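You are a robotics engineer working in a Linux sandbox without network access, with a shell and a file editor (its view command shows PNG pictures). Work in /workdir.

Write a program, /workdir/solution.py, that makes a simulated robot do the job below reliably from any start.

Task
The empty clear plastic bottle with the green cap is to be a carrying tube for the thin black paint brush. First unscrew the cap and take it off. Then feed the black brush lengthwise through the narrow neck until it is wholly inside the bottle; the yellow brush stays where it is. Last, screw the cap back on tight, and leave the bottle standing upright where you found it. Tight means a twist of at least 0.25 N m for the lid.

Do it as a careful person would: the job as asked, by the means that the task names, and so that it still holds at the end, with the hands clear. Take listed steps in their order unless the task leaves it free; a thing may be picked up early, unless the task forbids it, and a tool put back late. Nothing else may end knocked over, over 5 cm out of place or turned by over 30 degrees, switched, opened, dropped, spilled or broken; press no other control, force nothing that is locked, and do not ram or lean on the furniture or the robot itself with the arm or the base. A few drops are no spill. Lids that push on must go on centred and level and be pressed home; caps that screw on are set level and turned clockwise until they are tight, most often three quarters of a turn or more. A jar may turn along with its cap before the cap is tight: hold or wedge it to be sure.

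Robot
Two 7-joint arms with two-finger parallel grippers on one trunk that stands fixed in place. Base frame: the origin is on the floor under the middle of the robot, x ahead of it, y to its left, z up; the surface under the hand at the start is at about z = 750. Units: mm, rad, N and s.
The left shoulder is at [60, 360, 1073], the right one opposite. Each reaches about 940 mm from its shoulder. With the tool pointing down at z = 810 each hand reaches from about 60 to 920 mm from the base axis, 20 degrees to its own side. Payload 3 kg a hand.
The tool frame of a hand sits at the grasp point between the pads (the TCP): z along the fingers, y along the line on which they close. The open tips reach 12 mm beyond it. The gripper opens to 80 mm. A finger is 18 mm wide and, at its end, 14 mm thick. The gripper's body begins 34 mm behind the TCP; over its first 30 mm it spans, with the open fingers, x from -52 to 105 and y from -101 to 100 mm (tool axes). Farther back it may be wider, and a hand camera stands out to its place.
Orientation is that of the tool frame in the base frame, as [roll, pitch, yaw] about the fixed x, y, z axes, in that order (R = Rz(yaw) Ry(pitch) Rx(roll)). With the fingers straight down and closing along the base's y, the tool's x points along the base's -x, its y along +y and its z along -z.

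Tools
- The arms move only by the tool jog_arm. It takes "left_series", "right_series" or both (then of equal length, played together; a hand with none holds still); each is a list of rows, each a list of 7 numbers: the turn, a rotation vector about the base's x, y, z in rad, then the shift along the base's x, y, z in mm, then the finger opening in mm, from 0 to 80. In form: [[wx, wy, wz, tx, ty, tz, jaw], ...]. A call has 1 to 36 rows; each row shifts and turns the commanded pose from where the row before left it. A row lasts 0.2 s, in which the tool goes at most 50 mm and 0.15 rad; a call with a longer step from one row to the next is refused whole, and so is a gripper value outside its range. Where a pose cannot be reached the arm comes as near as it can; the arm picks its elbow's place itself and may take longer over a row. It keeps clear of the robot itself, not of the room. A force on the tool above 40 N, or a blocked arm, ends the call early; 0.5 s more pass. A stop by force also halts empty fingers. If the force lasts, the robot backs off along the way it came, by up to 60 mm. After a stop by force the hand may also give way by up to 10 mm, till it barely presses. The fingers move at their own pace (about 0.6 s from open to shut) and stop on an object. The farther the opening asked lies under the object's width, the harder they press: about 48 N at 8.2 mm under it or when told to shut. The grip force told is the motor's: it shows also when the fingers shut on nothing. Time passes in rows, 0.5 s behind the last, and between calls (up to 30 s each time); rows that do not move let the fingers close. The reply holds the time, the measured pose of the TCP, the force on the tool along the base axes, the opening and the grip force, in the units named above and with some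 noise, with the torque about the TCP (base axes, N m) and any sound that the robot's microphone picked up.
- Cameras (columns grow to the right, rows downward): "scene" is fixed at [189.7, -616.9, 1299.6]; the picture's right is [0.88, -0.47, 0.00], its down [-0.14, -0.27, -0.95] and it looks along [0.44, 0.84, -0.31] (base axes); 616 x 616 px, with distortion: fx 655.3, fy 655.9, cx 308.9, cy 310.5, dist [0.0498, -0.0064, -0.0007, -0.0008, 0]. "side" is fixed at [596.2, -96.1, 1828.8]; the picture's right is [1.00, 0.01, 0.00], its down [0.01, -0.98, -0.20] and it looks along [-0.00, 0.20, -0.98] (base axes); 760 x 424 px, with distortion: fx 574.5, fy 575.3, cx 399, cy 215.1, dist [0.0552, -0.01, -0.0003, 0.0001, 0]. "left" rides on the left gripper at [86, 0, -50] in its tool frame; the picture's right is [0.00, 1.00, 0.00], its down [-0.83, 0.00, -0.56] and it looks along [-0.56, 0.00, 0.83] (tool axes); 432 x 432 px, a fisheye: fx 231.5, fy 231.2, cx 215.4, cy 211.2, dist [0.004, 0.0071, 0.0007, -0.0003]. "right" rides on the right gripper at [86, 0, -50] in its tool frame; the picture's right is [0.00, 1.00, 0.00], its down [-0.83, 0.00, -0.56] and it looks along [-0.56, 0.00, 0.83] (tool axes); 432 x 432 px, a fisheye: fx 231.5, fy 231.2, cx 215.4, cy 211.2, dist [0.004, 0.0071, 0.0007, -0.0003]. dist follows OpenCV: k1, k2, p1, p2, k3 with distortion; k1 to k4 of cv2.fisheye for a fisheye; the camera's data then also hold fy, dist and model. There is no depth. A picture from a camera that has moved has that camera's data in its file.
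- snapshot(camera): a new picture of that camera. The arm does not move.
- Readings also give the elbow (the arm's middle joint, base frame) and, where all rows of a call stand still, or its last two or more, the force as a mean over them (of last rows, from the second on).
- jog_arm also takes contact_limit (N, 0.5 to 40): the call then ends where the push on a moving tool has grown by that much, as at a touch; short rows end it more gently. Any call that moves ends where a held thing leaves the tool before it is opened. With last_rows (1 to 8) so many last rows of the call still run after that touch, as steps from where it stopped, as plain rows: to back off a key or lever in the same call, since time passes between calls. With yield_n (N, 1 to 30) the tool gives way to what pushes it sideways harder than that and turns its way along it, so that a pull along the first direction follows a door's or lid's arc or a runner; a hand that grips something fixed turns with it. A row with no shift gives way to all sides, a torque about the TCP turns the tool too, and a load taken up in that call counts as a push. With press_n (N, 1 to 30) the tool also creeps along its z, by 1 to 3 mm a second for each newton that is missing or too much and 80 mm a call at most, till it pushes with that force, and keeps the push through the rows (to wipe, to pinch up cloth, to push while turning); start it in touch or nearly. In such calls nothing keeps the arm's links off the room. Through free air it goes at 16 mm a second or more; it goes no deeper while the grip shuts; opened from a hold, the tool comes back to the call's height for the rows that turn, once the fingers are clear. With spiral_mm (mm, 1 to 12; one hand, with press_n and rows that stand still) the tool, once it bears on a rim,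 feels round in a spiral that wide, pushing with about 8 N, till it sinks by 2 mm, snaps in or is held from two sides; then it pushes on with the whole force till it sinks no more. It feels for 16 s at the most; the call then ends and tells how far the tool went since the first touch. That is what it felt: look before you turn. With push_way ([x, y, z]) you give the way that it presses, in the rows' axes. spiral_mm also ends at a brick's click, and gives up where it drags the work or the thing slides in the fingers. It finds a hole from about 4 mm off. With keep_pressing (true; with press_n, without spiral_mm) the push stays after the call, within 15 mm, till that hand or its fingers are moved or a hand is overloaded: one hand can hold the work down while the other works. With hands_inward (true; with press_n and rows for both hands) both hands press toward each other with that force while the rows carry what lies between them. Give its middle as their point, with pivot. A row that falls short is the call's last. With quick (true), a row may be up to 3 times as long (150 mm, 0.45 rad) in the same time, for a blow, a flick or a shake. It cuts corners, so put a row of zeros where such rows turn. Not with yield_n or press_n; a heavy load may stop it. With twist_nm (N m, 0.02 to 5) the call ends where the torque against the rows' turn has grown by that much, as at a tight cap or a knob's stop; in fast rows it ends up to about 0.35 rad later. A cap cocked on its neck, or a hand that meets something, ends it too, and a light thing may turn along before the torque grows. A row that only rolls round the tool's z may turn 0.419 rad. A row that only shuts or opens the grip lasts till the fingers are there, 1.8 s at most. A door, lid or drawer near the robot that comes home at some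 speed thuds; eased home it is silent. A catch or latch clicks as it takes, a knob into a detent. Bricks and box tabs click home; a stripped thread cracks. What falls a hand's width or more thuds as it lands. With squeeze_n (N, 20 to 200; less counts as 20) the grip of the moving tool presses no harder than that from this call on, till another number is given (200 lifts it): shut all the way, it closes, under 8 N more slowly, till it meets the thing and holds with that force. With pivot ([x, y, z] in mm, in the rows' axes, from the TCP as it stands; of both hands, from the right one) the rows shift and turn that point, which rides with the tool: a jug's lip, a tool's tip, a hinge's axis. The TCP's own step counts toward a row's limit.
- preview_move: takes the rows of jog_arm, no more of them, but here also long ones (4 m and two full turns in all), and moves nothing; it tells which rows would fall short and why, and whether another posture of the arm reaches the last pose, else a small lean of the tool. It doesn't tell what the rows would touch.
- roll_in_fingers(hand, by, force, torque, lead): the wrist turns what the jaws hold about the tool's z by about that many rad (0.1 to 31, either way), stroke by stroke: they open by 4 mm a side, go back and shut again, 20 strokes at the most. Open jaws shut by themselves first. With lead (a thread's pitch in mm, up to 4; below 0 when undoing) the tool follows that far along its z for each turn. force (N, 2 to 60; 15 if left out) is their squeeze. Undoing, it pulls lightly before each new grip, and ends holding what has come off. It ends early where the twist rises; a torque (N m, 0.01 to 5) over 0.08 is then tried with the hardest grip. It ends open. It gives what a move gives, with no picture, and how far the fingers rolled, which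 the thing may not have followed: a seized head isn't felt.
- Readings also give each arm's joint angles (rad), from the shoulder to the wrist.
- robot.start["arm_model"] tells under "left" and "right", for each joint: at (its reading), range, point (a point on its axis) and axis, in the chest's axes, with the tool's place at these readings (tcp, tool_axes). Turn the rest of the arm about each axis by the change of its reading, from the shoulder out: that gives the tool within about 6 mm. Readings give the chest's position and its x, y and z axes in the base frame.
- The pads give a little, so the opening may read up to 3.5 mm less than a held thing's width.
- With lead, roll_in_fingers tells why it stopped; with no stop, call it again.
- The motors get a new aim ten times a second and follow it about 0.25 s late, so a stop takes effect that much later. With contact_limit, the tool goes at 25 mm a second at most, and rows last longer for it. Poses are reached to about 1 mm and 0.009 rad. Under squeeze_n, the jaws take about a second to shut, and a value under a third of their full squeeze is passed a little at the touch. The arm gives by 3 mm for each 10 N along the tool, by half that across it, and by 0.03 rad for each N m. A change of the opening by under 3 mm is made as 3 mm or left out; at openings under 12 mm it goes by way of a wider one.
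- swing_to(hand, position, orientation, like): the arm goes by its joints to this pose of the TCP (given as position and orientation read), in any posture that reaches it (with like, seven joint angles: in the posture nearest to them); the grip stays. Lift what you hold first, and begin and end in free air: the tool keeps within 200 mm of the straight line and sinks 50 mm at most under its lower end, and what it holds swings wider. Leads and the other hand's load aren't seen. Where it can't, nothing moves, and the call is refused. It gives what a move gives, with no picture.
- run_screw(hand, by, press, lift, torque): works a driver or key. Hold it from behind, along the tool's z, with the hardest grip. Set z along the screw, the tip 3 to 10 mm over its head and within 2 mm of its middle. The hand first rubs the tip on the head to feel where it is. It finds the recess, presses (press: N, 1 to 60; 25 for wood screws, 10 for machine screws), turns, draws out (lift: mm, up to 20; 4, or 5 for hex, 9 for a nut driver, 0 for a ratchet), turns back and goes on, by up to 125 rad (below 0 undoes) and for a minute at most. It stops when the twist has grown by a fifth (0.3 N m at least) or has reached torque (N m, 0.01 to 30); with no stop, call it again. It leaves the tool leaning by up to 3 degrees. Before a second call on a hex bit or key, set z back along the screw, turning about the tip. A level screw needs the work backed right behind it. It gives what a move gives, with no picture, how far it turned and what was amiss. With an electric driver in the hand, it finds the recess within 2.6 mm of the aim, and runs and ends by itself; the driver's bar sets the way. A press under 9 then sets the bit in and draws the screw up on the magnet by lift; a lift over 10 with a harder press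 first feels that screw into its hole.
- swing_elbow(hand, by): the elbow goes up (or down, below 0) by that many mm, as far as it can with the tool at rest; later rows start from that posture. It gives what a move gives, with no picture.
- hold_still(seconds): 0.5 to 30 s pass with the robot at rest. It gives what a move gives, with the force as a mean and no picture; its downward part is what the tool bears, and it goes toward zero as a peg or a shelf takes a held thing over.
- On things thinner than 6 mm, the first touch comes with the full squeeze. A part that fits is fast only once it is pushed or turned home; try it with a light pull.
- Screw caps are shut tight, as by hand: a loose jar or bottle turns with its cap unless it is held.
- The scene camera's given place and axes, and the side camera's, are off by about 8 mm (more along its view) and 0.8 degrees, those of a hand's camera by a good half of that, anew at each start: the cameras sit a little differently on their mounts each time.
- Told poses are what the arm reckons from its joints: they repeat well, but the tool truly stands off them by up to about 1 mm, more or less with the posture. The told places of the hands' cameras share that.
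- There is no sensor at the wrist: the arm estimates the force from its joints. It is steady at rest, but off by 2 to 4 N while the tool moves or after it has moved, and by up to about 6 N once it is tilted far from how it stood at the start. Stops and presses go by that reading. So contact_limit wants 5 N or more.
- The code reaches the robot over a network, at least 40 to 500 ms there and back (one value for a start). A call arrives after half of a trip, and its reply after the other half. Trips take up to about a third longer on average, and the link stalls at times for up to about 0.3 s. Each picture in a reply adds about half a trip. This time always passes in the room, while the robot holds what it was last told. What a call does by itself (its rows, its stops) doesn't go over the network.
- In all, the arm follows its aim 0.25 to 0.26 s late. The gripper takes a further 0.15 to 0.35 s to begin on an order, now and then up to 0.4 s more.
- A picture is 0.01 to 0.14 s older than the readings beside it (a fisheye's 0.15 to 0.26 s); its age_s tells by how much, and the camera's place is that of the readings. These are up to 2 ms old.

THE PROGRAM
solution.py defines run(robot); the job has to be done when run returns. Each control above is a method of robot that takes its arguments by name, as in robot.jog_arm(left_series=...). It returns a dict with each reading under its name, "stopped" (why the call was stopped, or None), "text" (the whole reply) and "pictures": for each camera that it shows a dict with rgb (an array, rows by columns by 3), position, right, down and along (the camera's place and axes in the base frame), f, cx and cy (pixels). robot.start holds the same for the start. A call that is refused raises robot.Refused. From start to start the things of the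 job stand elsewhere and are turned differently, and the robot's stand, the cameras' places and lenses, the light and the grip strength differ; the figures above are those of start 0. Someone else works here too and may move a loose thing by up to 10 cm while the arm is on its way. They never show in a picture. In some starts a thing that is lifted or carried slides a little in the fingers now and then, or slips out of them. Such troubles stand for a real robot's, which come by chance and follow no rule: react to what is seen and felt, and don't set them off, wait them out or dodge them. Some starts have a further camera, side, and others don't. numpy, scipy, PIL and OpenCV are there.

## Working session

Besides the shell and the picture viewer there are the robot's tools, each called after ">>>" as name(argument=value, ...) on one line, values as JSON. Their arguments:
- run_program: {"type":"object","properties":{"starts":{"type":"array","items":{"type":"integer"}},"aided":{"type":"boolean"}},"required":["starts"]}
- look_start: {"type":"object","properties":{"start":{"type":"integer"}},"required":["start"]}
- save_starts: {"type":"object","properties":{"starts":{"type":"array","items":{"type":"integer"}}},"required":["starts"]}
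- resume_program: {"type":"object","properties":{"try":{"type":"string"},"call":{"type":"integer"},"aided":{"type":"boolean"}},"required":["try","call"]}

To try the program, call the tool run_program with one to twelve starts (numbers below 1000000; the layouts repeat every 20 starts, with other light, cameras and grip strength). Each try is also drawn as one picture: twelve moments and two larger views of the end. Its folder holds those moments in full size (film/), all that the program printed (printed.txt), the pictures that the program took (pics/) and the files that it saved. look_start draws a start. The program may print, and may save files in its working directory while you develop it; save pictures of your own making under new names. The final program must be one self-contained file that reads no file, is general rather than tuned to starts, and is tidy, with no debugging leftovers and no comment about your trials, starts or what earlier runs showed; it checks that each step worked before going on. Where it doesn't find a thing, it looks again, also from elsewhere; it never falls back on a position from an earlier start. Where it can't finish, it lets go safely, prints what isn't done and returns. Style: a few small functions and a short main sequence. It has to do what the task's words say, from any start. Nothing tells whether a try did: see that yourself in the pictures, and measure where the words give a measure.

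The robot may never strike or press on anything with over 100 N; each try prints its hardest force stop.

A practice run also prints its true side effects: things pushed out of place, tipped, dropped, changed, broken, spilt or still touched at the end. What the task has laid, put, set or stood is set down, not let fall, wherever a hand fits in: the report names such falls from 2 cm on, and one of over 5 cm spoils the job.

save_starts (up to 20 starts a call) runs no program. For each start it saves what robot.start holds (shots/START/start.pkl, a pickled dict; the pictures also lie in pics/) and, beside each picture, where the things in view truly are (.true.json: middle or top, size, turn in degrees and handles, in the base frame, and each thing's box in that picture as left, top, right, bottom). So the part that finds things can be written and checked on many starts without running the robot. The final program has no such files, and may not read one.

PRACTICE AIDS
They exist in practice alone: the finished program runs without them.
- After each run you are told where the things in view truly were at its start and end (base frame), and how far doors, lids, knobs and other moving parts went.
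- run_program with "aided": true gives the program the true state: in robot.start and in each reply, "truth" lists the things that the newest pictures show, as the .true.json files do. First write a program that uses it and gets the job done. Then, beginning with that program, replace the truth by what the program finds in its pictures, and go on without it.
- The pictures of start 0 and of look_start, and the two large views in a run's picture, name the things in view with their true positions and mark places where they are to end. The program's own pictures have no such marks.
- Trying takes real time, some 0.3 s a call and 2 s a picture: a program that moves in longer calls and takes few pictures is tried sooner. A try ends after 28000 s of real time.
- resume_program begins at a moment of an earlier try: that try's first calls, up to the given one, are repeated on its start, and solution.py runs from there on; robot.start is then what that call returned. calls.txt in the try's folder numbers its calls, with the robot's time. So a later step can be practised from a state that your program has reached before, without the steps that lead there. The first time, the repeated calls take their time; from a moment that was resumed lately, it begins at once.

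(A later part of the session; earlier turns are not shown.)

View /tmp/m_scene.png

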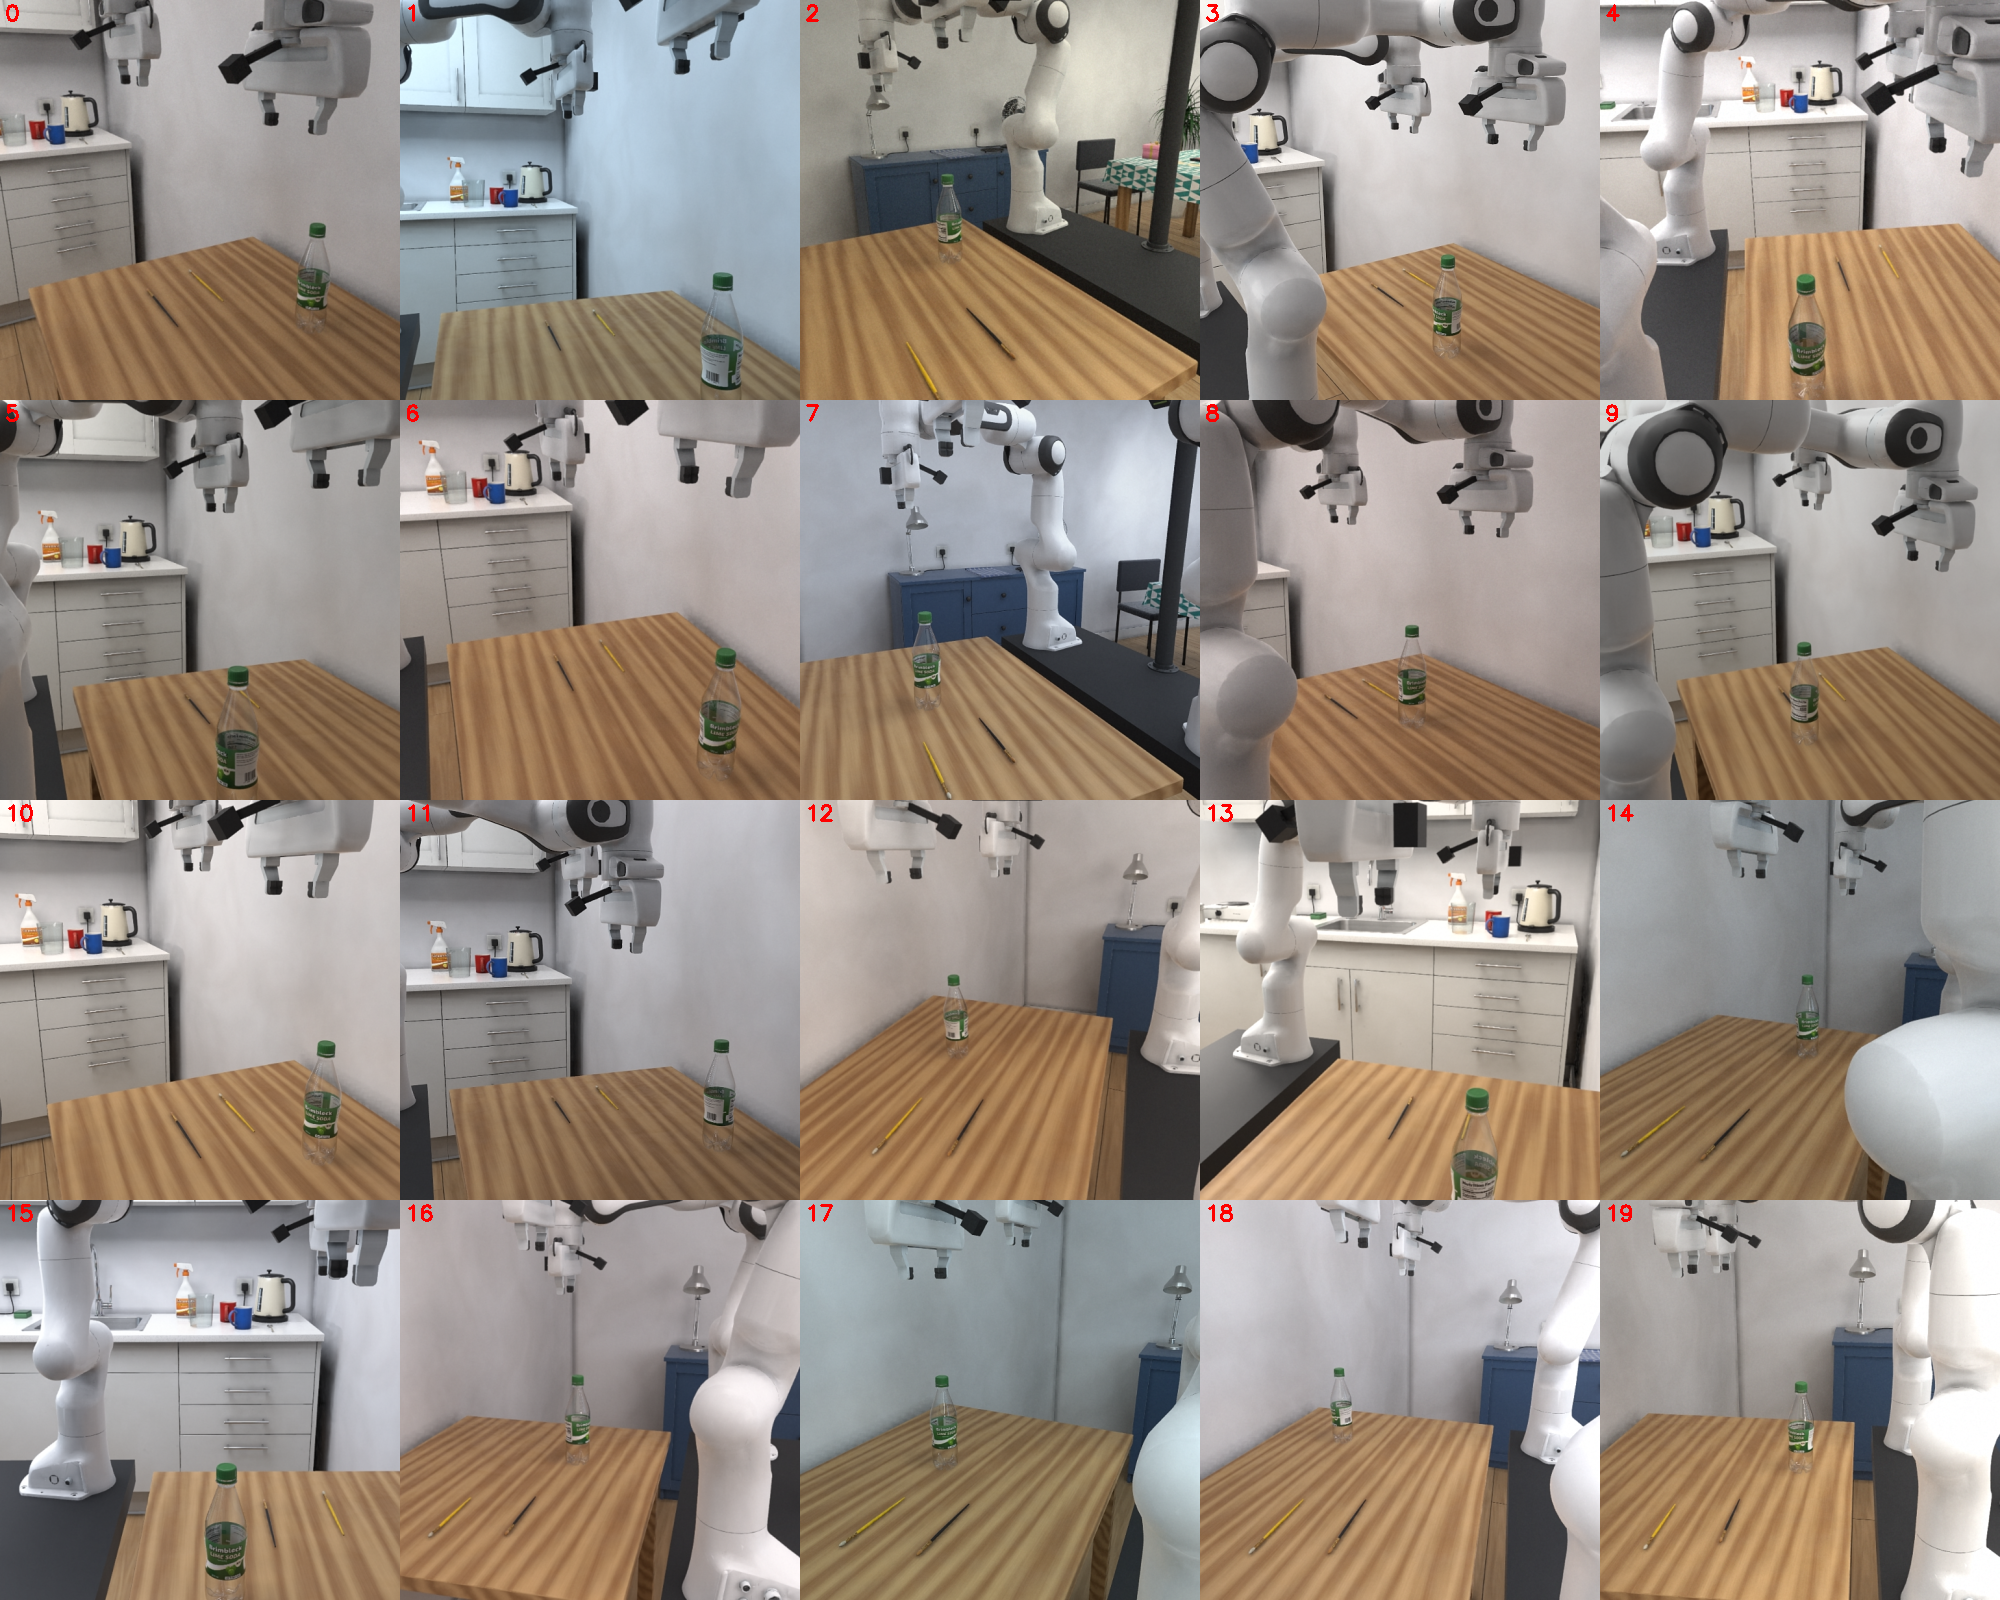

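View /tmp/m_left.png

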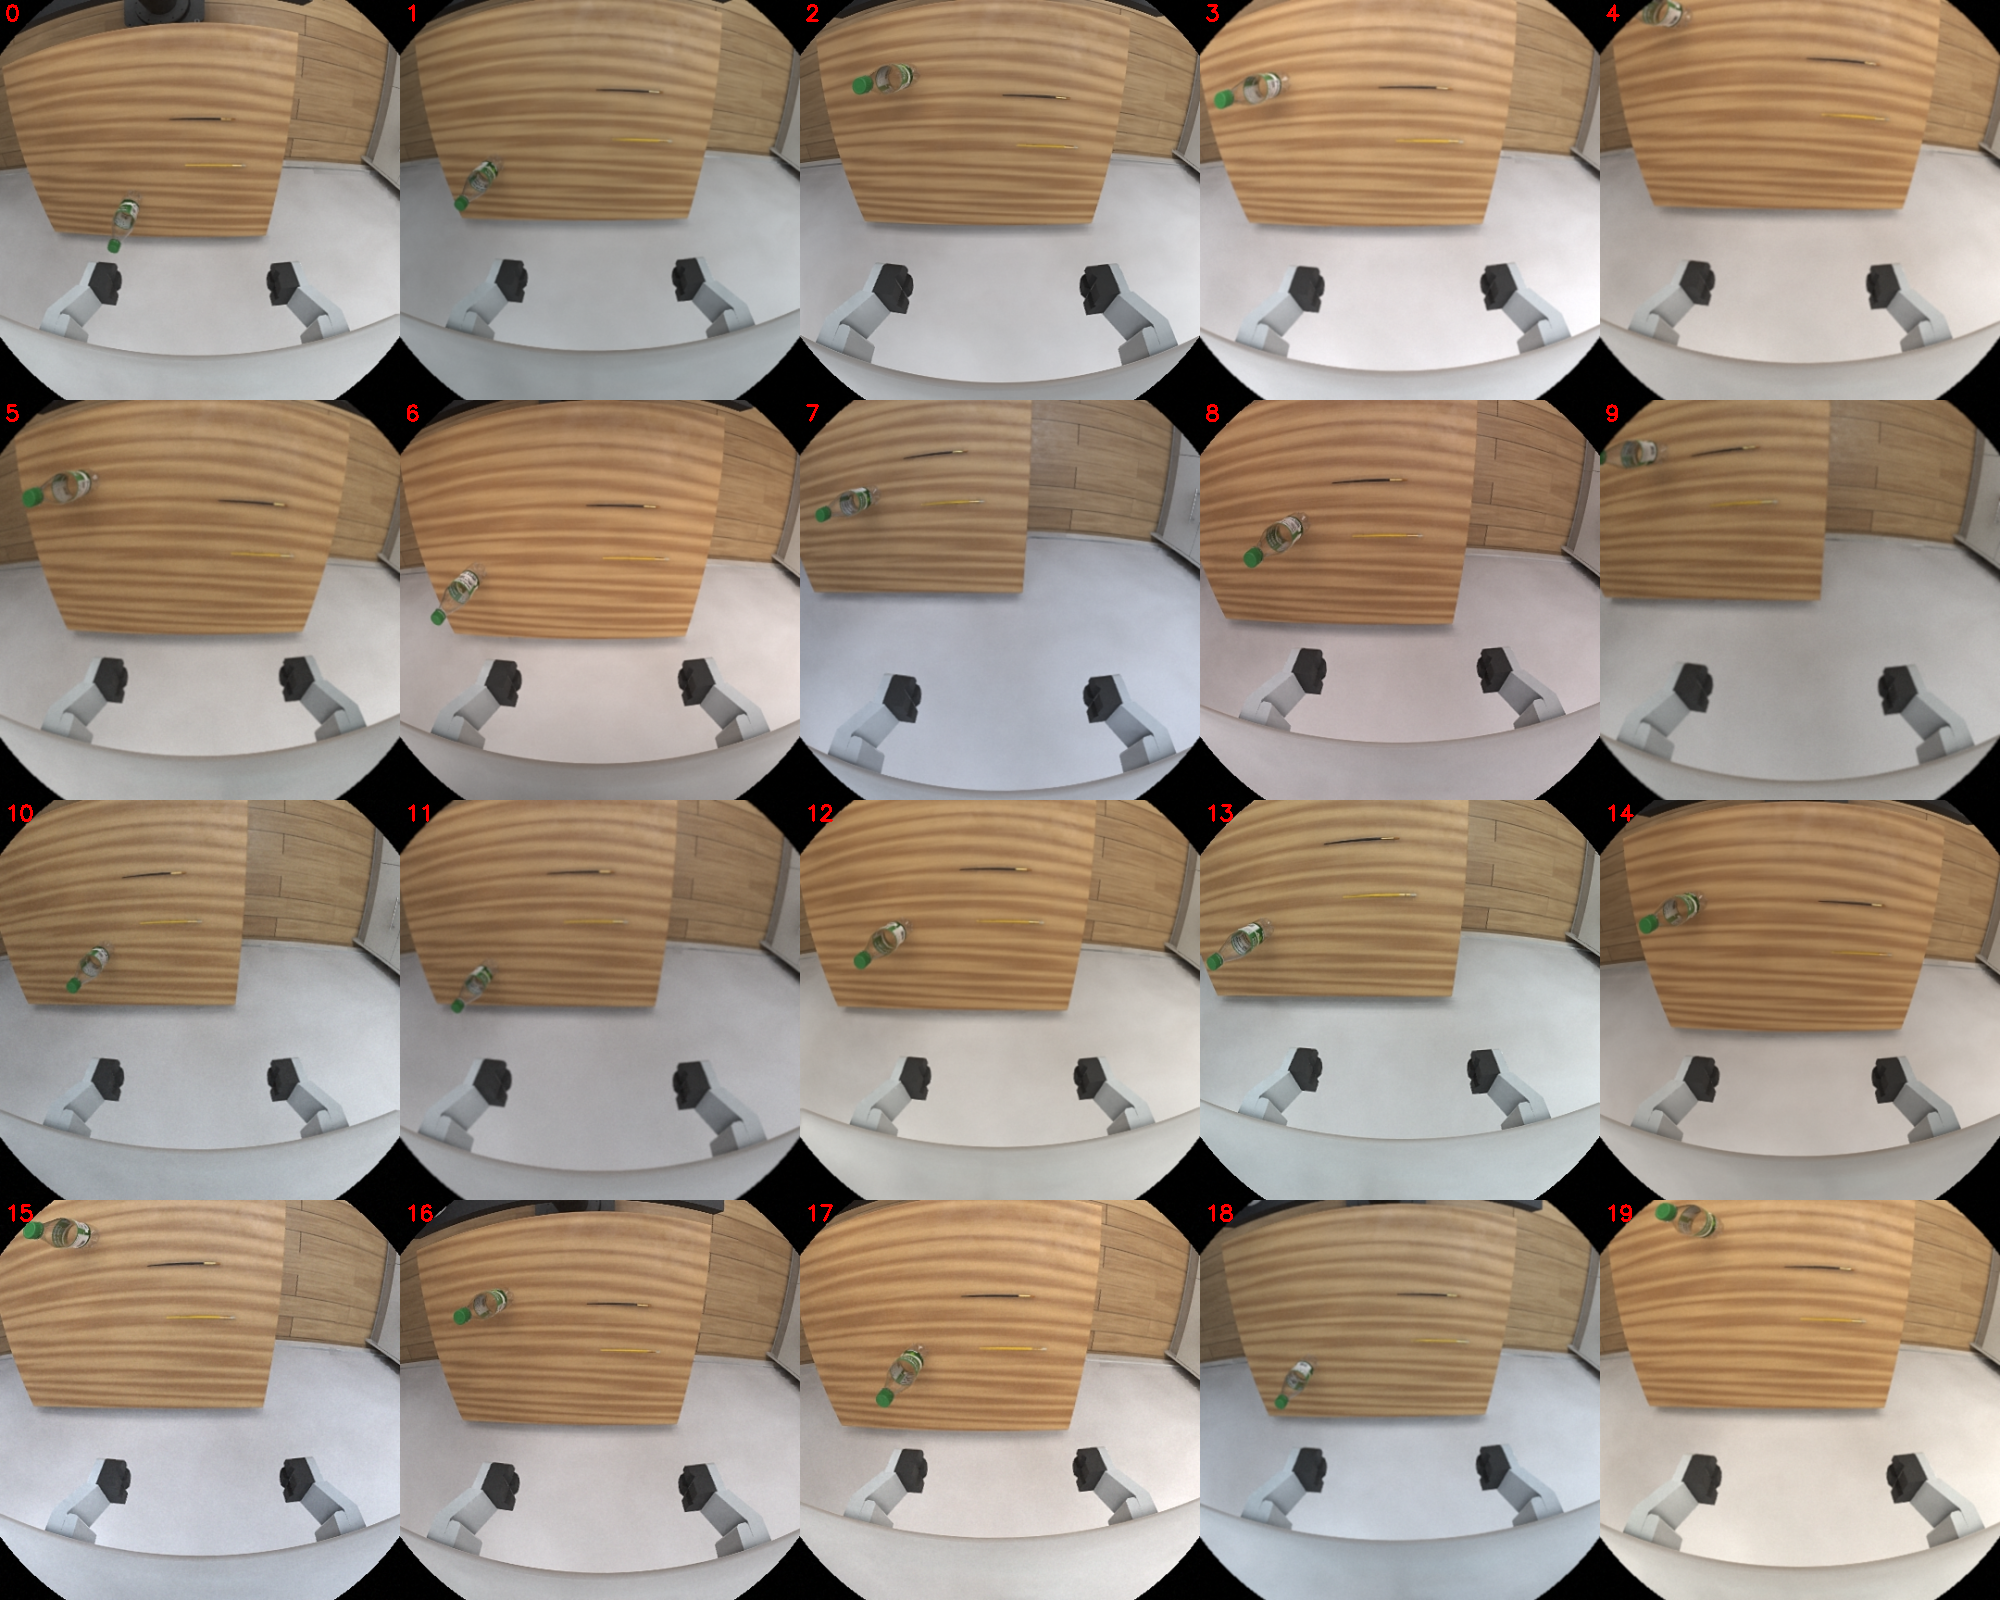

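```bash
mkdir -p /workdir/dev && cd /workdir/dev && cat > kin.py <<'EOF'
import pickle, numpy as np
from scipy.spatial.transform import Rotation as Rot
from scipy.optimize import least_squares
S=pickle.load(open('/workdir/shots/0/start.pkl','rb'))
def rod(a,t):
    K=np.array([[0,-a[2],a[1]],[a[2],0,-a[0]],[-a[1],a[0],0]]);return np.eye(3)+np.sin(t)*K+(1-np.cos(t))*K@K
class Arm:
    def __init__(s,side,S=S):
        m=S['arm_model'][side]; c=np.array(S['chest position'])
        s.q0=np.array(m['at']); s.lim=np.array(m['range']); s.pt=np.array(m['point'])+c
        s.ax=np.array(m['axis']); s.ax/=np.linalg.norm(s.ax,axis=1)[:,None]
        s.p=np.array(m['tcp'])+c; s.R=np.array(m['tool_axes']).T
    def fk(s,q):
        R=np.eye(3);t=np.zeros(3);P=[];A=[]
        for i in range(7):
            P.append(R@s.pt[i]+t);A.append(R@s.ax[i])
            r=rod(s.ax[i],q[i]-s.q0[i]); t=t+R@(s.pt[i]-r@s.pt[i]); R=R@r
        return R@s.p+t,R@s.R,np.array(P),np.array(A)
    def ik(s,p,R,q,it=100):
        q=np.array(q,float); mid=s.lim.mean(1); half=(s.lim[:,1]-s.lim[:,0])/2
        for k in range(it):
            pp,RR,P,A=s.fk(q)
            e=np.r_[(p-pp)/300,Rot.from_matrix(R@RR.T).as_rotvec()]
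            J=np.vstack([np.cross(A,pp-P).T/300,A.T])
            Jp=J.T@np.linalg.inv(J@J.T+1e-3*np.eye(6))
            g=-((q-mid)/half)**5
            dq=Jp@e+(np.eye(7)-Jp@J)@g*(0.3 if k<it-15 else 0)
            dq*=min(1,0.3/np.abs(dq).max())
            q=np.clip(q+dq,s.lim[:,0],s.lim[:,1])
        return q,np.linalg.norm(e[:3])*300+np.linalg.norm(e[3:])*300
    def margin(s,q): return np.minimum(q-s.lim[:,0],s.lim[:,1]-q)
def down(yaw): return Rot.from_euler('xyz',[np.pi,0,np.pi+yaw]).as_matrix()
def level(az,pitch=0):
    z=np.array([np.cos(az)*np.cos(pitch),np.sin(az)*np.cos(pitch),-np.sin(pitch)]); y=np.array([np.sin(az),-np.cos(az),0]); return np.c_[np.cross(y,z),y,z]
if __name__=='__main__':
    np.set_printoptions(precision=2,suppress=True,linewidth=200)
    L,Rr=Arm('left'),Arm('right')
    print(level(0))
    for b in [(782,-27),(679,-231),(645,-271),(753,-160),(570,-54),(451,-34),(377,-90),(357,-121),(337,-244),(408,-305),(300,0),(400,60),(720,-330),(280,-330)]:
        az=np.arctan2(b[1]-360,b[0]-60)
        print(b,'distL %.0f distR %.0f'%(np.hypot(b[0]-60,b[1]-360),np.hypot(b[0]-60,b[1]+360)))
        for z,back in [(840,0),(840,90),(995,0),(1170,0)]:
            R=level(az);p=np.array([*b,z])-back*R[:,2]
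            q,e=L.ik(p,R,[-az,0.3,0,1.8,0,-0.3,-3.0]); print('   L',z,back,q,'err %.1f'%e,'m %.2f'%L.margin(q).min(),L.fk(q)[2][3].round())
        for z in (980,1080):
            az=np.arctan2(b[1]+360,b[0]-60)
            q,e=Rr.ik(np.array([*b,z]),down(az),[az,0,0,1.7,0,1.5,0]); print('   R',z,q,'err %.1f'%e,'m %.2f'%Rr.margin(q).min())
EOF
python3 kin.py
```

```text
[[ 0.  0.  1.]
 [ 0. -1.  0.]
 [ 1.  0. -0.]]
(782, -27) distL 819 distR 795
   L 840 0 [ 1.04  1.73 -1.17  1.19  0.56 -0.58 -2.2 ] err 117.6 m 0.00 [282. 135. 992.]
   L 840 90 [ 1.39  1.73 -1.21  1.78  0.53 -0.58 -1.83] err 210.6 m 0.00 [193.  72. 995.]
   L 995 0 [ 1.15  1.45 -1.2   1.55  0.17 -0.58 -2.05] err 168.3 m 0.00 [ 259.  101. 1081.]
   L 1170 0 [ 0.94  0.8  -0.72  1.58 -0.14 -0.58 -2.55] err 74.9 m 0.00 [ 264.  175. 1249.]
   R 980 [ 0.43  1.05 -0.    0.66  0.    1.43 -0.  ] err 0.0 m 0.55
   R 1080 [ 0.43  0.96 -0.    0.58  0.    1.59 -0.  ] err 23.2 m 0.48
(679, -231) distL 856 distR 632
   L 840 0 [ 0.96  1.73 -0.84  0.57  0.54 -0.58 -2.72] err 81.0 m 0.00 [284. 146. 969.]
   L 840 90 [ 1.53  1.73 -1.23  1.58  0.54 -0.58 -1.94] err 181.4 m 0.00 [149.  55. 996.]
   L 995 0 [ 1.26  1.42 -1.05  1.28  0.17 -0.58 -2.22] err 107.0 m 0.00 [ 226.   79. 1081.]
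   L 1170 0 [ 1.12  0.91 -0.68  1.35 -0.16 -0.58 -2.49] err 22.9 m 0.00 [ 233.  123. 1217.]
   R 980 [ 0.21  0.34 -0.    1.85  0.    0.95 -0.  ] err 0.0 m 1.19
   R 1080 [ 0.21  0.25 -0.    1.72  0.    1.18 -0.  ] err 0.0 m 1.32
(645, -271) distL 860 distR 592
   L 840 0 [ 1.03  1.73 -0.96  0.55  0.62 -0.58 -2.67] err 127.3 m 0.00 [275. 134. 977.]
   L 840 90 [ 1.58  1.73 -1.23  1.55  0.54 -0.58 -1.96] err 177.0 m 0.00 [135.  52. 996.]
   L 995 0 [ 1.29  1.41 -1.02  1.24  0.17 -0.58 -2.25] err 98.2 m 0.00 [ 215.   72. 1080.]
   L 1170 0 [ 1.17  0.92 -0.67  1.32 -0.16 -0.58 -2.49] err 15.5 m 0.00 [ 222.  113. 1212.]
   R 980 [ 0.15  0.23 -0.    2.02  0.    0.9  -0.  ] err 0.0 m 1.02
   R 1080 [ 0.15  0.12 -0.    1.89  0.    1.13 -0.  ] err 0.0 m 1.15
(753, -160) distL 866 distR 721
   L 840 0 [ 0.66  1.73 -0.55  0.1   0.51 -0.5  -3.08] err 301.4 m 0.00 [324. 209. 954.]
   L 840 90 [ 1.38  1.73 -1.23  1.52  0.54 -0.58 -1.98] err 171.3 m 0.00 [195.  73. 996.]
   L 995 0 [ 1.09  1.42 -1.    1.18  0.17 -0.58 -2.28] err 85.9 m 0.00 [ 270.  110. 1078.]
   L 1170 0 [ 0.97  0.95 -0.68  1.27 -0.17 -0.58 -2.47] err 6.1 m 0.00 [ 268.  146. 1206.]
   R 980 [ 0.29  0.63 -0.01  1.4   0.    1.12 -0.  ] err 0.0 m 1.10
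   R 1080 [ 0.28  0.57 -0.01  1.23  0.    1.34 -0.  ] err 0.0 m 1.12
(570, -54) distL 657 distR 595
   L 840 0 [ 1.79  1.73 -1.14  2.1   0.56 -0.58 -1.67] err 243.3 m 0.00 [ 65.  44. 990.]
   L 840 90 [ 2.08  1.73 -0.99  2.42  0.62 -0.58 -1.5 ] err 244.3 m 0.00 [-28.  60. 979.]
   L 995 0 [ 1.68  1.11 -1.1   2.42  0.15 -0.58 -2.23] err 416.4 m 0.00 [ 100.   54. 1180.]
   L 1170 0 [ 1.5   0.36 -0.93  2.34 -0.09 -0.58 -2.81] err 232.6 m 0.00 [ 137.  206. 1351.]
   R 980 [ 0.54  0.24 -0.    2.    0.    0.9  -0.  ] err 0.0 m 1.03
   R 1080 [ 0.54  0.13  0.    1.88 -0.    1.13 -0.  ] err 0.0 m 1.16
(451, -34) distL 555 distR 509
   L 840 0 [ 2.23  1.73 -0.96  2.45  0.63 -0.58 -1.48] err 242.6 m 0.00 [-72.  77. 977.]
   L 840 90 [ 2.62  1.73 -0.71  2.71  0.73 -0.58 -1.27] err 240.1 m 0.00 [-176.  164.  962.]
   L 995 0 [ 1.67  0.54 -0.83  2.9   0.11 -0.58 -2.74] err 570.0 m 0.00 [ 100.  146. 1316.]
   L 1170 0 [ 0.71 -0.03  0.08  2.72 -0.   -0.58 -3.14] err 286.2 m 0.00 [ 112.  307. 1391.]
   R 980 [ 0.68  0.    0.01  2.32 -0.    0.82 -0.  ] err 0.0 m 0.72
   R 1080 [ 0.68 -0.12  0.01  2.19  0.    1.08 -0.  ] err 0.0 m 0.85
(377, -90) distL 550 distR 416
   L 840 0 [ 2.41  1.73 -0.95  2.47  0.64 -0.58 -1.47] err 242.3 m 0.00 [-122.  107.  977.]
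   L 840 90 [ 2.82  1.73 -0.69  2.73  0.74 -0.58 -1.26] err 240.4 m 0.00 [-209.  214.  961.]
   L 995 0 [ 1.78  0.49 -0.77  2.92  0.1  -0.58 -2.8 ] err 577.5 m 0.00 [  75.  152. 1325.]
   L 1170 0 [ 0.79 -0.04  0.16  2.74 -0.   -0.58 -3.13] err 288.0 m 0.00 [  99.  302. 1392.]
   R 980 [ 0.69 -0.26  0.02  2.62  0.01  0.79 -0.  ] err 0.0 m 0.42
   R 1080 [ 0.69 -0.41  0.02  2.47  0.01  1.08 -0.01] err 0.0 m 0.57
(357, -121) distL 565 distR 381
   L 840 0 [ 2.42  1.73 -0.99  2.42  0.62 -0.58 -1.5 ] err 244.9 m 0.00 [-123.  107.  979.]
   L 840 90 [ 2.79  1.73 -0.74  2.68  0.72 -0.58 -1.31] err 239.2 m 0.00 [-206.  205.  964.]
   L 995 0 [ 1.88  0.56 -0.81  2.86  0.1  -0.58 -2.74] err 558.9 m 0.00 [  52.  137. 1311.]
   L 1170 0 [ 1.05  0.   -0.03  2.68 -0.   -0.58 -3.14] err 281.9 m 0.00 [ 103.  290. 1389.]
   R 980 [ 0.66 -0.37  0.02  2.72  0.01  0.79 -0.01] err 0.0 m 0.32
   R 1080 [ 0.66 -0.52  0.01  2.57  0.01  1.1  -0.01] err 0.0 m 0.47
(337, -244) distL 664 distR 300
   L 840 0 [ 2.23  1.73 -1.15  2.07  0.55 -0.58 -1.69] err 241.5 m 0.00 [-68.  71. 991.]
   L 840 90 [ 2.51  1.73 -1.    2.39  0.61 -0.58 -1.51] err 246.7 m 0.00 [-145.  124.  980.]
   L 995 0 [ 2.07  1.03 -1.03  2.39  0.14 -0.58 -2.34] err 415.9 m 0.00 [ -19.   70. 1200.]
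   L 1170 0 [ 1.82  0.34 -0.77  2.31 -0.07 -0.58 -2.87] err 224.7 m 0.00 [  76.  190. 1351.]
   R 980 [ 0.38 -0.68  0.01  2.95  0.01  0.87 -0.01] err 0.0 m 0.09
   R 1080 [ 0.39 -0.82  0.01  2.76  0.01  1.2  -0.01] err 0.0 m 0.27
(408, -305) distL 751 distR 352
   L 840 0 [ 1.91  1.73 -1.22  1.67  0.53 -0.58 -1.89] err 194.5 m 0.00 [ 30.  44. 996.]
   L 840 90 [ 2.19  1.73 -1.15  2.09  0.55 -0.58 -1.68] err 242.5 m 0.00 [-56.  66. 990.]
   L 995 0 [ 1.92  1.33 -1.16  1.95  0.16 -0.58 -2.09] err 279.8 m 0.00 [  23.   38. 1116.]
   L 1170 0 [ 1.64  0.59 -0.72  1.93 -0.1  -0.58 -2.7 ] err 151.5 m 0.00 [ 100.  129. 1301.]
   R 980 [ 0.15 -0.47  0.01  2.81  0.01  0.81 -0.  ] err 0.0 m 0.23
   R 1080 [ 0.15 -0.62  0.01  2.64  0.01  1.13 -0.  ] err 0.0 m 0.40
(300, 0) distL 433 distR 433
   L 840 0 [ 2.86  1.73 -0.57  2.78  0.84 -0.58 -1.27] err 257.1 m 0.00 [-217.  234.  955.]
   L 840 90 [ 2.86  1.73 -0.14  2.89  1.36 -0.58 -1.46] err 339.6 m 0.00 [-225.  266.  943.]
   L 995 0 [ 1.55  0.31 -0.49  3.04  0.09 -0.58 -2.97] err 547.5 m 0.00 [ 102.  196. 1352.]
   L 1170 0 [ 0.4  -0.43  0.49  3.04 -0.13 -0.58 -2.88] err 265.1 m 0.00 [ -17.  350. 1390.]
   R 980 [ 0.93 -0.21  0.05  2.57  0.02  0.79 -0.01] err 0.0 m 0.47
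   R 1080 [ 0.93 -0.35  0.05  2.42  0.02  1.07 -0.02] err 0.0 m 0.61
(400, 60) distL 453 distR 540
   L 840 0 [ 2.63  1.73 -0.66  2.75  0.74 -0.58 -1.24] err 241.4 m 0.00 [-178.  168.  959.]
   L 840 90 [ 2.86  1.73 -0.25  2.9   1.08 -0.58 -1.23] err 220.6 m 0.00 [-222.  258.  945.]
   L 995 0 [ 1.35  0.33 -0.55  3.04  0.09 -0.58 -2.95] err 559.5 m 0.00 [ 139.  206. 1350.]
   L 1170 0 [ 0.09 -0.39  0.55  3.04 -0.12 -0.58 -2.89] err 302.2 m 0.00 [   2.  322. 1392.]
   R 980 [ 0.86  0.09  0.03  2.21 -0.    0.84  0.  ] err 0.0 m 0.83
   R 1080 [ 0.86 -0.03  0.03  2.08  0.    1.09 -0.  ] err 0.0 m 0.96
(720, -330) distL 955 distR 661
   L 840 0 [ 0.99  1.73 -2.11  0.64  1.26 -0.42 -2.1 ] err 558.9 m 0.00 [ 293.  132. 1066.]
   L 840 90 [ 0.82  1.73 -0.53  0.1   0.5  -0.49 -3.1 ] err 297.7 m 0.00 [295. 168. 953.]
   L 995 0 [ 0.73  1.65 -2.76  0.24  0.25 -0.12 -0.64] err 159.4 m 0.08 [ 319.  168. 1126.]
   L 1170 0 [ 0.84  1.21 -0.41  0.62 -0.11 -0.28 -2.63] err 88.4 m 0.30 [ 300.  142. 1114.]
   R 980 [ 0.05  0.43 -0.01  1.72  0.    1.   -0.  ] err 0.0 m 1.30
   R 1080 [ 0.05  0.34 -0.    1.58  0.    1.22 -0.  ] err 0.0 m 1.39
(280, -330) distL 724 distR 222
   L 840 0 [ 2.17  1.73 -1.21  1.81  0.53 -0.58 -1.82] err 213.5 m 0.00 [-50.  63. 995.]
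   L 840 90 [ 2.44  1.73 -1.11  2.19  0.57 -0.58 -1.63] err 248.0 m 0.00 [-127.  106.  987.]
   L 995 0 [ 2.11  1.2  -1.08  2.09  0.14 -0.58 -2.21] err 326.8 m 0.00 [ -37.   58. 1150.]
   L 1170 0 [ 1.82  0.5  -0.69  2.06 -0.09 -0.58 -2.77] err 175.5 m 0.00 [  60.  146. 1319.]
   R 980 [ 0.11 -1.13  0.03  3.04  0.03  1.12 -0.02] err 100.1 m 0.00
   R 1080 [ 0.12 -1.17  0.01  2.91  0.01  1.4  -0.01] err 0.0 m 0.12
```

```bash
cd /workdir/dev && cat > aik.py <<'EOF'
"""Analytic-ish IK by sweeping q7 (Panda geometry) for feasibility studies."""
import numpy as np
from kin import *
def fkb(arm,Q):
    n=len(Q);R=np.tile(np.eye(3),(n,1,1));t=np.zeros((n,3));P=[];A=[]
    for i in range(7):
        P.append(R@arm.pt[i]+t);A.append(R@arm.ax[i])
        a=arm.ax[i];K=np.array([[0,-a[2],a[1]],[a[2],0,-a[0]],[-a[1],a[0],0]]);th=(Q[:,i]-arm.q0[i])[:,None,None]
        r=np.eye(3)+np.sin(th)*K+(1-np.cos(th))*(K@K)
        t=t+np.einsum('nij,nj->ni',R,arm.pt[i]-r@arm.pt[i]);R=R@r
    return R@arm.p+t,R@arm.R,np.stack(P,1),np.stack(A,1)
def ikb(arm,p,R,n=60,it=60,seed=0):
    rng=np.random.default_rng(seed);lo,hi=arm.lim.T
    Q=rng.uniform(lo,hi,(n,7));Q[:,0]*=0.5;Q[:,2]*=0.5;mid=(lo+hi)/2;half=(hi-lo)/2
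    for k in range(it):
        pp,RR,P,A=fkb(arm,Q)
        e=np.c_[(p-pp)/300,Rot.from_matrix(R@RR.transpose(0,2,1)).as_rotvec()]
        J=np.concatenate([np.cross(A,pp[:,None]-P)/300,A],2).transpose(0,2,1)
        Jp=J.transpose(0,2,1)@np.linalg.inv(J@J.transpose(0,2,1)+1e-3*np.eye(6))
        g=-np.sign(Q-mid)*np.exp(-(half-np.abs(Q-mid))/0.3)*(0.5 if k<it-10 else 0)
        dq=np.einsum('nij,nj->ni',Jp,e)+np.einsum('nij,nj->ni',np.eye(7)-Jp@J,g)
        dq*=np.minimum(1,0.4/np.abs(dq).max(1))[:,None]
        Q=np.clip(Q+dq,lo,hi)
    err=np.linalg.norm(e,axis=1)*300
    m=np.minimum(Q-lo,hi-Q).min(1)
    ok=(err<1)&(P[:,3,2]>900)
    if not ok.any(): return None,-1
    i=np.argmax(np.where(ok,m,-1));return Q[i],m[i]
if __name__=='__main__':
    np.set_printoptions(precision=2,suppress=True,linewidth=200)
    L=Arm('left')
    flip=np.diag([-1,-1,1])
    for b in [(782,-27),(679,-231),(570,-54),(377,-90),(337,-244),(408,-305)]:
        print(b,'radial %.0f'%np.degrees(np.arctan2(b[1]-360,b[0]-60)))
        for z,pitch,up in [(850,0,1),(850,20,1),(870,0,0),(870,20,0),(870,35,0),(995,0,1)]:
            out=[]
            for az in range(-150,31,15):
                R=level(np.radians(az),np.radians(pitch))
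                if not up:R=R@flip
                q,m=ikb(L,np.array([*b,z]),R,n=30)
                out.append('%4d:%s'%(az,'  -  ' if q is None else '%.2f%s'%(m,'f' if abs(q[4])>1.9 else ' ')))
            print('  ',z,'%2d'%pitch,up,' '.join(out))
EOF
time python3 aik.py
```

```text
(782, -27) radial -28
   850  0 1 -150:  -   -135:  -   -120:  -   -105:  -    -90:0.43   -75:0.61f  -60:0.67f  -45:0.47f  -30:0.15f  -15:0.40f    0:0.65f   15:0.63f   30:0.49 
   850 20 1 -150:  -   -135:  -   -120:  -   -105:  -    -90:0.58   -75:0.70   -60:0.76f  -45:0.45f  -30:  -    -15:0.29f    0:0.75f   15:0.72    30:0.61 
   870  0 0 -150:  -   -135:  -   -120:  -   -105:  -    -90:0.49   -75:0.66f  -60:0.70f  -45:0.35f  -30:0.07f  -15:0.40f    0:0.35f   15:  -     30:0.06 
   870 20 0 -150:  -   -135:  -   -120:  -   -105:  -    -90:0.62   -75:0.75   -60:0.80f  -45:0.42f  -30:  -    -15:0.26f    0:0.21    15:0.22    30:0.28 
   870 35 0 -150:  -   -135:  -   -120:  -   -105:0.42   -90:0.67   -75:0.77   -60:0.81   -45:0.79   -30:0.68f  -15:0.52     0:0.54    15:0.52    30:0.47 
   995  0 1 -150:  -   -135:  -   -120:  -   -105:0.44   -90:0.76   -75:0.91f  -60:0.86f  -45:0.39f  -30:  -    -15:0.27f    0:0.74f   15:0.91    30:0.80 
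(679, -231) radial -44
   850  0 1 -150:  -   -135:  -   -120:  -   -105:  -    -90:0.46f  -75:0.56f  -60:0.49f  -45:0.16f  -30:0.43f  -15:0.55f    0:0.49f   15:0.18    30:  -  
   850 20 1 -150:  -   -135:  -   -120:  -   -105:0.33   -90:0.56   -75:0.64f  -60:0.59f  -45:0.02   -30:0.46f  -15:0.64f    0:0.58    15:0.41    30:  -  
   870  0 0 -150:  -   -135:  -   -120:  -   -105:0.10f  -90:0.51   -75:0.60f  -60:0.40f  -45:0.11f  -30:0.44f  -15:0.19     0:  -     15:0.08    30:  -  
   870 20 0 -150:  -   -135:  -   -120:  -   -105:0.41   -90:0.61   -75:0.68f  -60:0.59f  -45:0.04   -30:0.48f  -15:0.18     0:0.25    15:0.29    30:  -  
   870 35 0 -150:  -   -135:  -   -120:  -   -105:0.45   -90:0.63   -75:0.68   -60:0.67   -45:0.58   -30:0.50f  -15:0.55     0:0.50    15:0.42    30:  -  
   995  0 1 -150:  -   -135:  -   -120:  -   -105:0.59   -90:0.78f  -75:0.81f  -60:0.44f  -45:  -    -30:0.37f  -15:0.79f    0:0.80f   15:0.64    30:  -  
(570, -54) radial -39
   850  0 1 -150:0.19  -135:0.57  -120:0.74  -105:0.86   -90:0.95   -75:0.85f  -60:0.54f  -45:0.23f  -30:0.30f  -15:0.63f    0:0.85f   15:0.94f   30:0.84 
   850 20 1 -150:0.58  -135:0.77  -120:0.90  -105:1.01   -90:1.08   -75:0.86f  -60:0.34f  -45:  -    -30:  -    -15:0.44f    0:0.88f   15:1.07    30:0.99 
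   870  0 0 -150:0.31  -135:0.62  -120:0.79  -105:0.91   -90:0.92f  -75:0.66f  -60:0.37f  -45:0.09f  -30:0.28f  -15:0.61f    0:0.43    15:0.10    30:0.07 
   870 20 0 -150:0.62  -135:0.81  -120:0.95  -105:1.05   -90:1.06   -75:0.83f  -60:0.34f  -45:  -    -30:  -    -15:0.44f    0:0.30    15:0.25    30:0.30 
   870 35 0 -150:0.80  -135:0.93  -120:1.04  -105:1.12   -90:1.07   -75:1.00   -60:0.56f  -45:0.30f  -30:0.30f  -15:0.46f    0:0.48    15:0.60    30:0.52 
   995  0 1 -150:0.64  -135:0.88  -120:1.04  -105:1.15   -90:0.99   -75:0.79f  -60:0.40f  -45:  -    -30:0.05f  -15:0.50f    0:0.91    15:1.01    30:1.16 
(377, -90) radial -55
   850  0 1 -150:0.85  -135:0.96  -120:0.92  -105:0.78   -90:0.70f  -75:0.58f  -60:0.31f  -45:0.38f  -30:0.54f  -15:0.69     0:0.82    15:0.98    30:0.92 
   850 20 1 -150:1.04  -135:1.01  -120:0.85  -105:0.75   -90:0.68f  -75:0.29f  -60:  -    -45:0.00f  -30:0.41f  -15:0.67f    0:0.76    15:0.89    30:1.06 
   870  0 0 -150:0.90  -135:0.97  -120:0.89  -105:0.74   -90:0.62f  -75:0.36f  -60:0.14f  -45:0.36f  -30:0.64f  -15:0.55     0:0.23    15:0.11    30:0.12 
   870 20 0 -150:1.08  -135:0.99  -120:0.83  -105:0.72   -90:0.65f  -75:0.29f  -60:  -    -45:0.00f  -30:0.43f  -15:0.54     0:0.27    15:0.33    30:0.31 
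   870 35 0 -150:1.08  -135:0.94  -120:0.80  -105:0.72   -90:0.69f  -75:0.42f  -60:0.18f  -45:0.20f  -30:0.42f  -15:0.51f    0:0.52    15:0.50    30:0.46 
   995  0 1 -150:1.16  -135:0.98  -120:0.78  -105:0.64   -90:0.55f  -75:0.38f  -60:0.01f  -45:0.00f  -30:0.52f  -15:0.59     0:0.67    15:0.84    30:1.04 
(337, -244) radial -65
   850  0 1 -150:0.68  -135:0.82  -120:0.92  -105:0.89f  -90:0.62f  -75:0.32f  -60:0.23f  -45:0.43f  -30:0.69f  -15:0.94f    0:0.85    15:0.73    30:0.55 
   850 20 1 -150:0.85  -135:0.97  -120:1.05  -105:0.97   -90:0.47f  -75:0.00f  -60:  -    -45:0.32f  -30:0.72f  -15:1.07     0:1.00    15:0.89    30:0.75 
   870  0 0 -150:0.73  -135:0.87  -120:0.96  -105:0.78f  -90:0.47f  -75:0.10f  -60:0.21f  -45:0.54f  -30:0.53   -15:0.14     0:0.05    15:0.10    30:0.11 
   870 20 0 -150:0.90  -135:1.01  -120:1.09  -105:0.93f  -90:0.46f  -75:0.02f  -60:  -    -45:0.33f  -30:0.49f  -15:0.24     0:0.31    15:0.30    30:0.24 
   870 35 0 -150:0.99  -135:1.08  -120:1.11  -105:1.06   -90:0.67f  -75:0.35f  -60:0.30f  -45:0.44f  -30:0.47   -15:0.57     0:0.55    15:0.44    30:0.36 
   995  0 1 -150:0.99  -135:1.13  -120:1.05  -105:0.95f  -90:0.51f  -75:0.07f  -60:  -    -45:0.39f  -30:0.65f  -15:0.96f    0:1.17    15:1.03    30:0.86 
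(408, -305) radial -62
   850  0 1 -150:0.20  -135:0.56  -120:0.72  -105:0.81f  -90:0.69f  -75:0.39f  -60:0.17f  -45:0.50f  -30:0.70f  -15:0.79f    0:0.68    15:0.50    30:  -  
   850 20 1 -150:0.51  -135:0.72  -120:0.84  -105:0.92f  -90:0.70f  -75:0.15f  -60:  -    -45:0.31f  -30:0.76f  -15:0.90     0:0.81    15:0.67    30:0.38 
   870  0 0 -150:0.31  -135:0.61  -120:0.77  -105:0.84f  -90:0.60f  -75:0.18f  -60:0.14f  -45:0.49f  -30:0.45   -15:0.03     0:0.06    15:0.09    30:  -  
   870 20 0 -150:0.56  -135:0.76  -120:0.88  -105:0.95   -90:0.69f  -75:0.16f  -60:  -    -45:0.30f  -30:0.27   -15:0.23     0:0.31    15:0.27    30:0.20 
   870 35 0 -150:0.68  -135:0.83  -120:0.93  -105:0.98   -90:0.95   -75:0.57f  -60:0.43f  -45:0.52f  -30:0.45   -15:0.55     0:0.51    15:0.41    30:0.30 
   995  0 1 -150:0.64  -135:0.87  -120:1.02  -105:1.01   -90:0.66f  -75:0.17f  -60:  -    -45:0.34f  -30:0.77f  -15:0.96     0:0.98    15:0.81    30:0.51 
real	0m12.869s
user	0m13.006s
sys	0m0.060s
```

```bash
cd /workdir && cat > dev/base0.py <<'EOF'
import pickle
import numpy as np
from scipy.spatial.transform import Rotation as Rot
np.set_printoptions(precision=3, suppress=True, linewidth=200)

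def down(yaw): return Rot.from_euler('xyz',[np.pi,0,np.pi+yaw]).as_matrix()
def level(az,pitch=0):
    z=np.array([np.cos(az)*np.cos(pitch),np.sin(az)*np.cos(pitch),-np.sin(pitch)]); y=np.array([np.sin(az),-np.cos(az),0]); return np.c_[np.cross(y,z),y,z]

class Rig:
    def __init__(s, robot):
        s.robot=robot; s.last=robot.start; s.jaw={'left':80,'right':80}; s.log=[]
    def call(s,name,**k):
        r=getattr(s.robot,name)(**k)
        if 'left_position' in r: s.last=r
        return r
    def pose(s,h):
        return np.array(s.last[h+'_position']),Rot.from_euler('xyz',s.last[h+'_orientation']).as_matrix()
    def show(s,tag,h):
        r=s.last
        print(tag,'t',r['time'],r[h+'_position'],r[h+'_orientation'],'F',r[h+'_force'],'T',r[h+'_wrist_torque'],'w',r[h+'_gripper_width'],r[h+'_grip_force'],'q',r[h+'_joint angles'],r['stopped'],list(r.get('pictures',{})))
    def move(s,h,p=None,R=None,jaw=None,step=30,turn=0.13,**k):
        p0,R0=s.pose(h)
        if jaw is not None: s.jaw[h]=jaw
        d=np.zeros(3) if p is None else np.array(p,float)-p0
        w=np.zeros(3) if R is None else Rot.from_matrix(R@R0.T).as_rotvec()
        n=int(max(1,np.ceil(np.linalg.norm(d)/step),np.ceil(np.linalg.norm(w)/turn)))
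        rows=[[*map(float,w/n),*map(float,d/n),float(s.jaw[h])]]*n
        for i in range(0,n,36):
            r=s.call('jog_arm',**{h+'_series':rows[i:i+36]},**k)
            if r['stopped']: break
        return r
    def swing(s,h,p,R,like=None):
        k={} if like is None else {'like':[float(x) for x in like]}
        return s.call('swing_to',hand=h,position=[float(x) for x in p],orientation=[float(x) for x in Rot.from_matrix(R).as_euler('xyz')],**k)
    def snap(s,cam,tag=''):
        r=s.robot.snapshot(camera=cam)
        s.log.append((tag,cam,r['pictures'][cam],{k:v for k,v in s.last.items() if k!='pictures'},r.get('truth')))
        return r
    def save(s): pickle.dump(s.log,open('log.pkl','wb'))
EOF
cat dev/base0.py > solution.py; cat >> solution.py <<'EOF'

def run(robot):
    g=Rig(robot)
    T={t['name']:t for t in robot.start['truth']}
    cap=np.array(T['lid']['centre']); br=np.array(T['black paint brush']['centre'])
    az=np.arctan2(cap[1]+360,cap[0]-60)
    r=g.move('right',cap+[0,0,70],down(az)); print(r['text']); print([k for k in r])
    r=g.snap('right'); print(r['text']); print([k for k in r])
    for a in (1.5,-1.5,-3):
        g.move('right',cap+[0,0,70],down(az-a)); g.show('roll','right'); g.snap('right')
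    g.move('right',cap+[0,0,70],down(az))
    g.move('right',cap+[0,0,25],down(az)); g.show('low','right'); g.snap('right')
    g.move('right',cap+[0,0,8],down(az)); g.show('low','right'); g.snap('right')
    g.move('right',cap+[0,0,100],down(az))
    g.move('left',br+[0,0,120],down(np.pi/2)); g.show('brush','left'); g.snap('left')
    g.move('left',br+[0,0,60],down(0)); g.show('brush','left'); g.snap('left')
    g.move('left',br+[0,0,60],jaw=0); g.show('brush','left'); g.snap('left')
    g.move('left',br+[0,0,250],down(np.pi/2),jaw=80)
    R=level(-np.pi/2)
    r=g.move('left',[cap[0],cap[1]+220,980],R); g.show('side','left'); print(r['text']); g.snap('left')
    r=g.move('left',[cap[0],cap[1]+120,850],R); g.show('side','left'); g.snap('left'); g.snap('scene')
    g.save()
EOF
```

```text
(no output)
```

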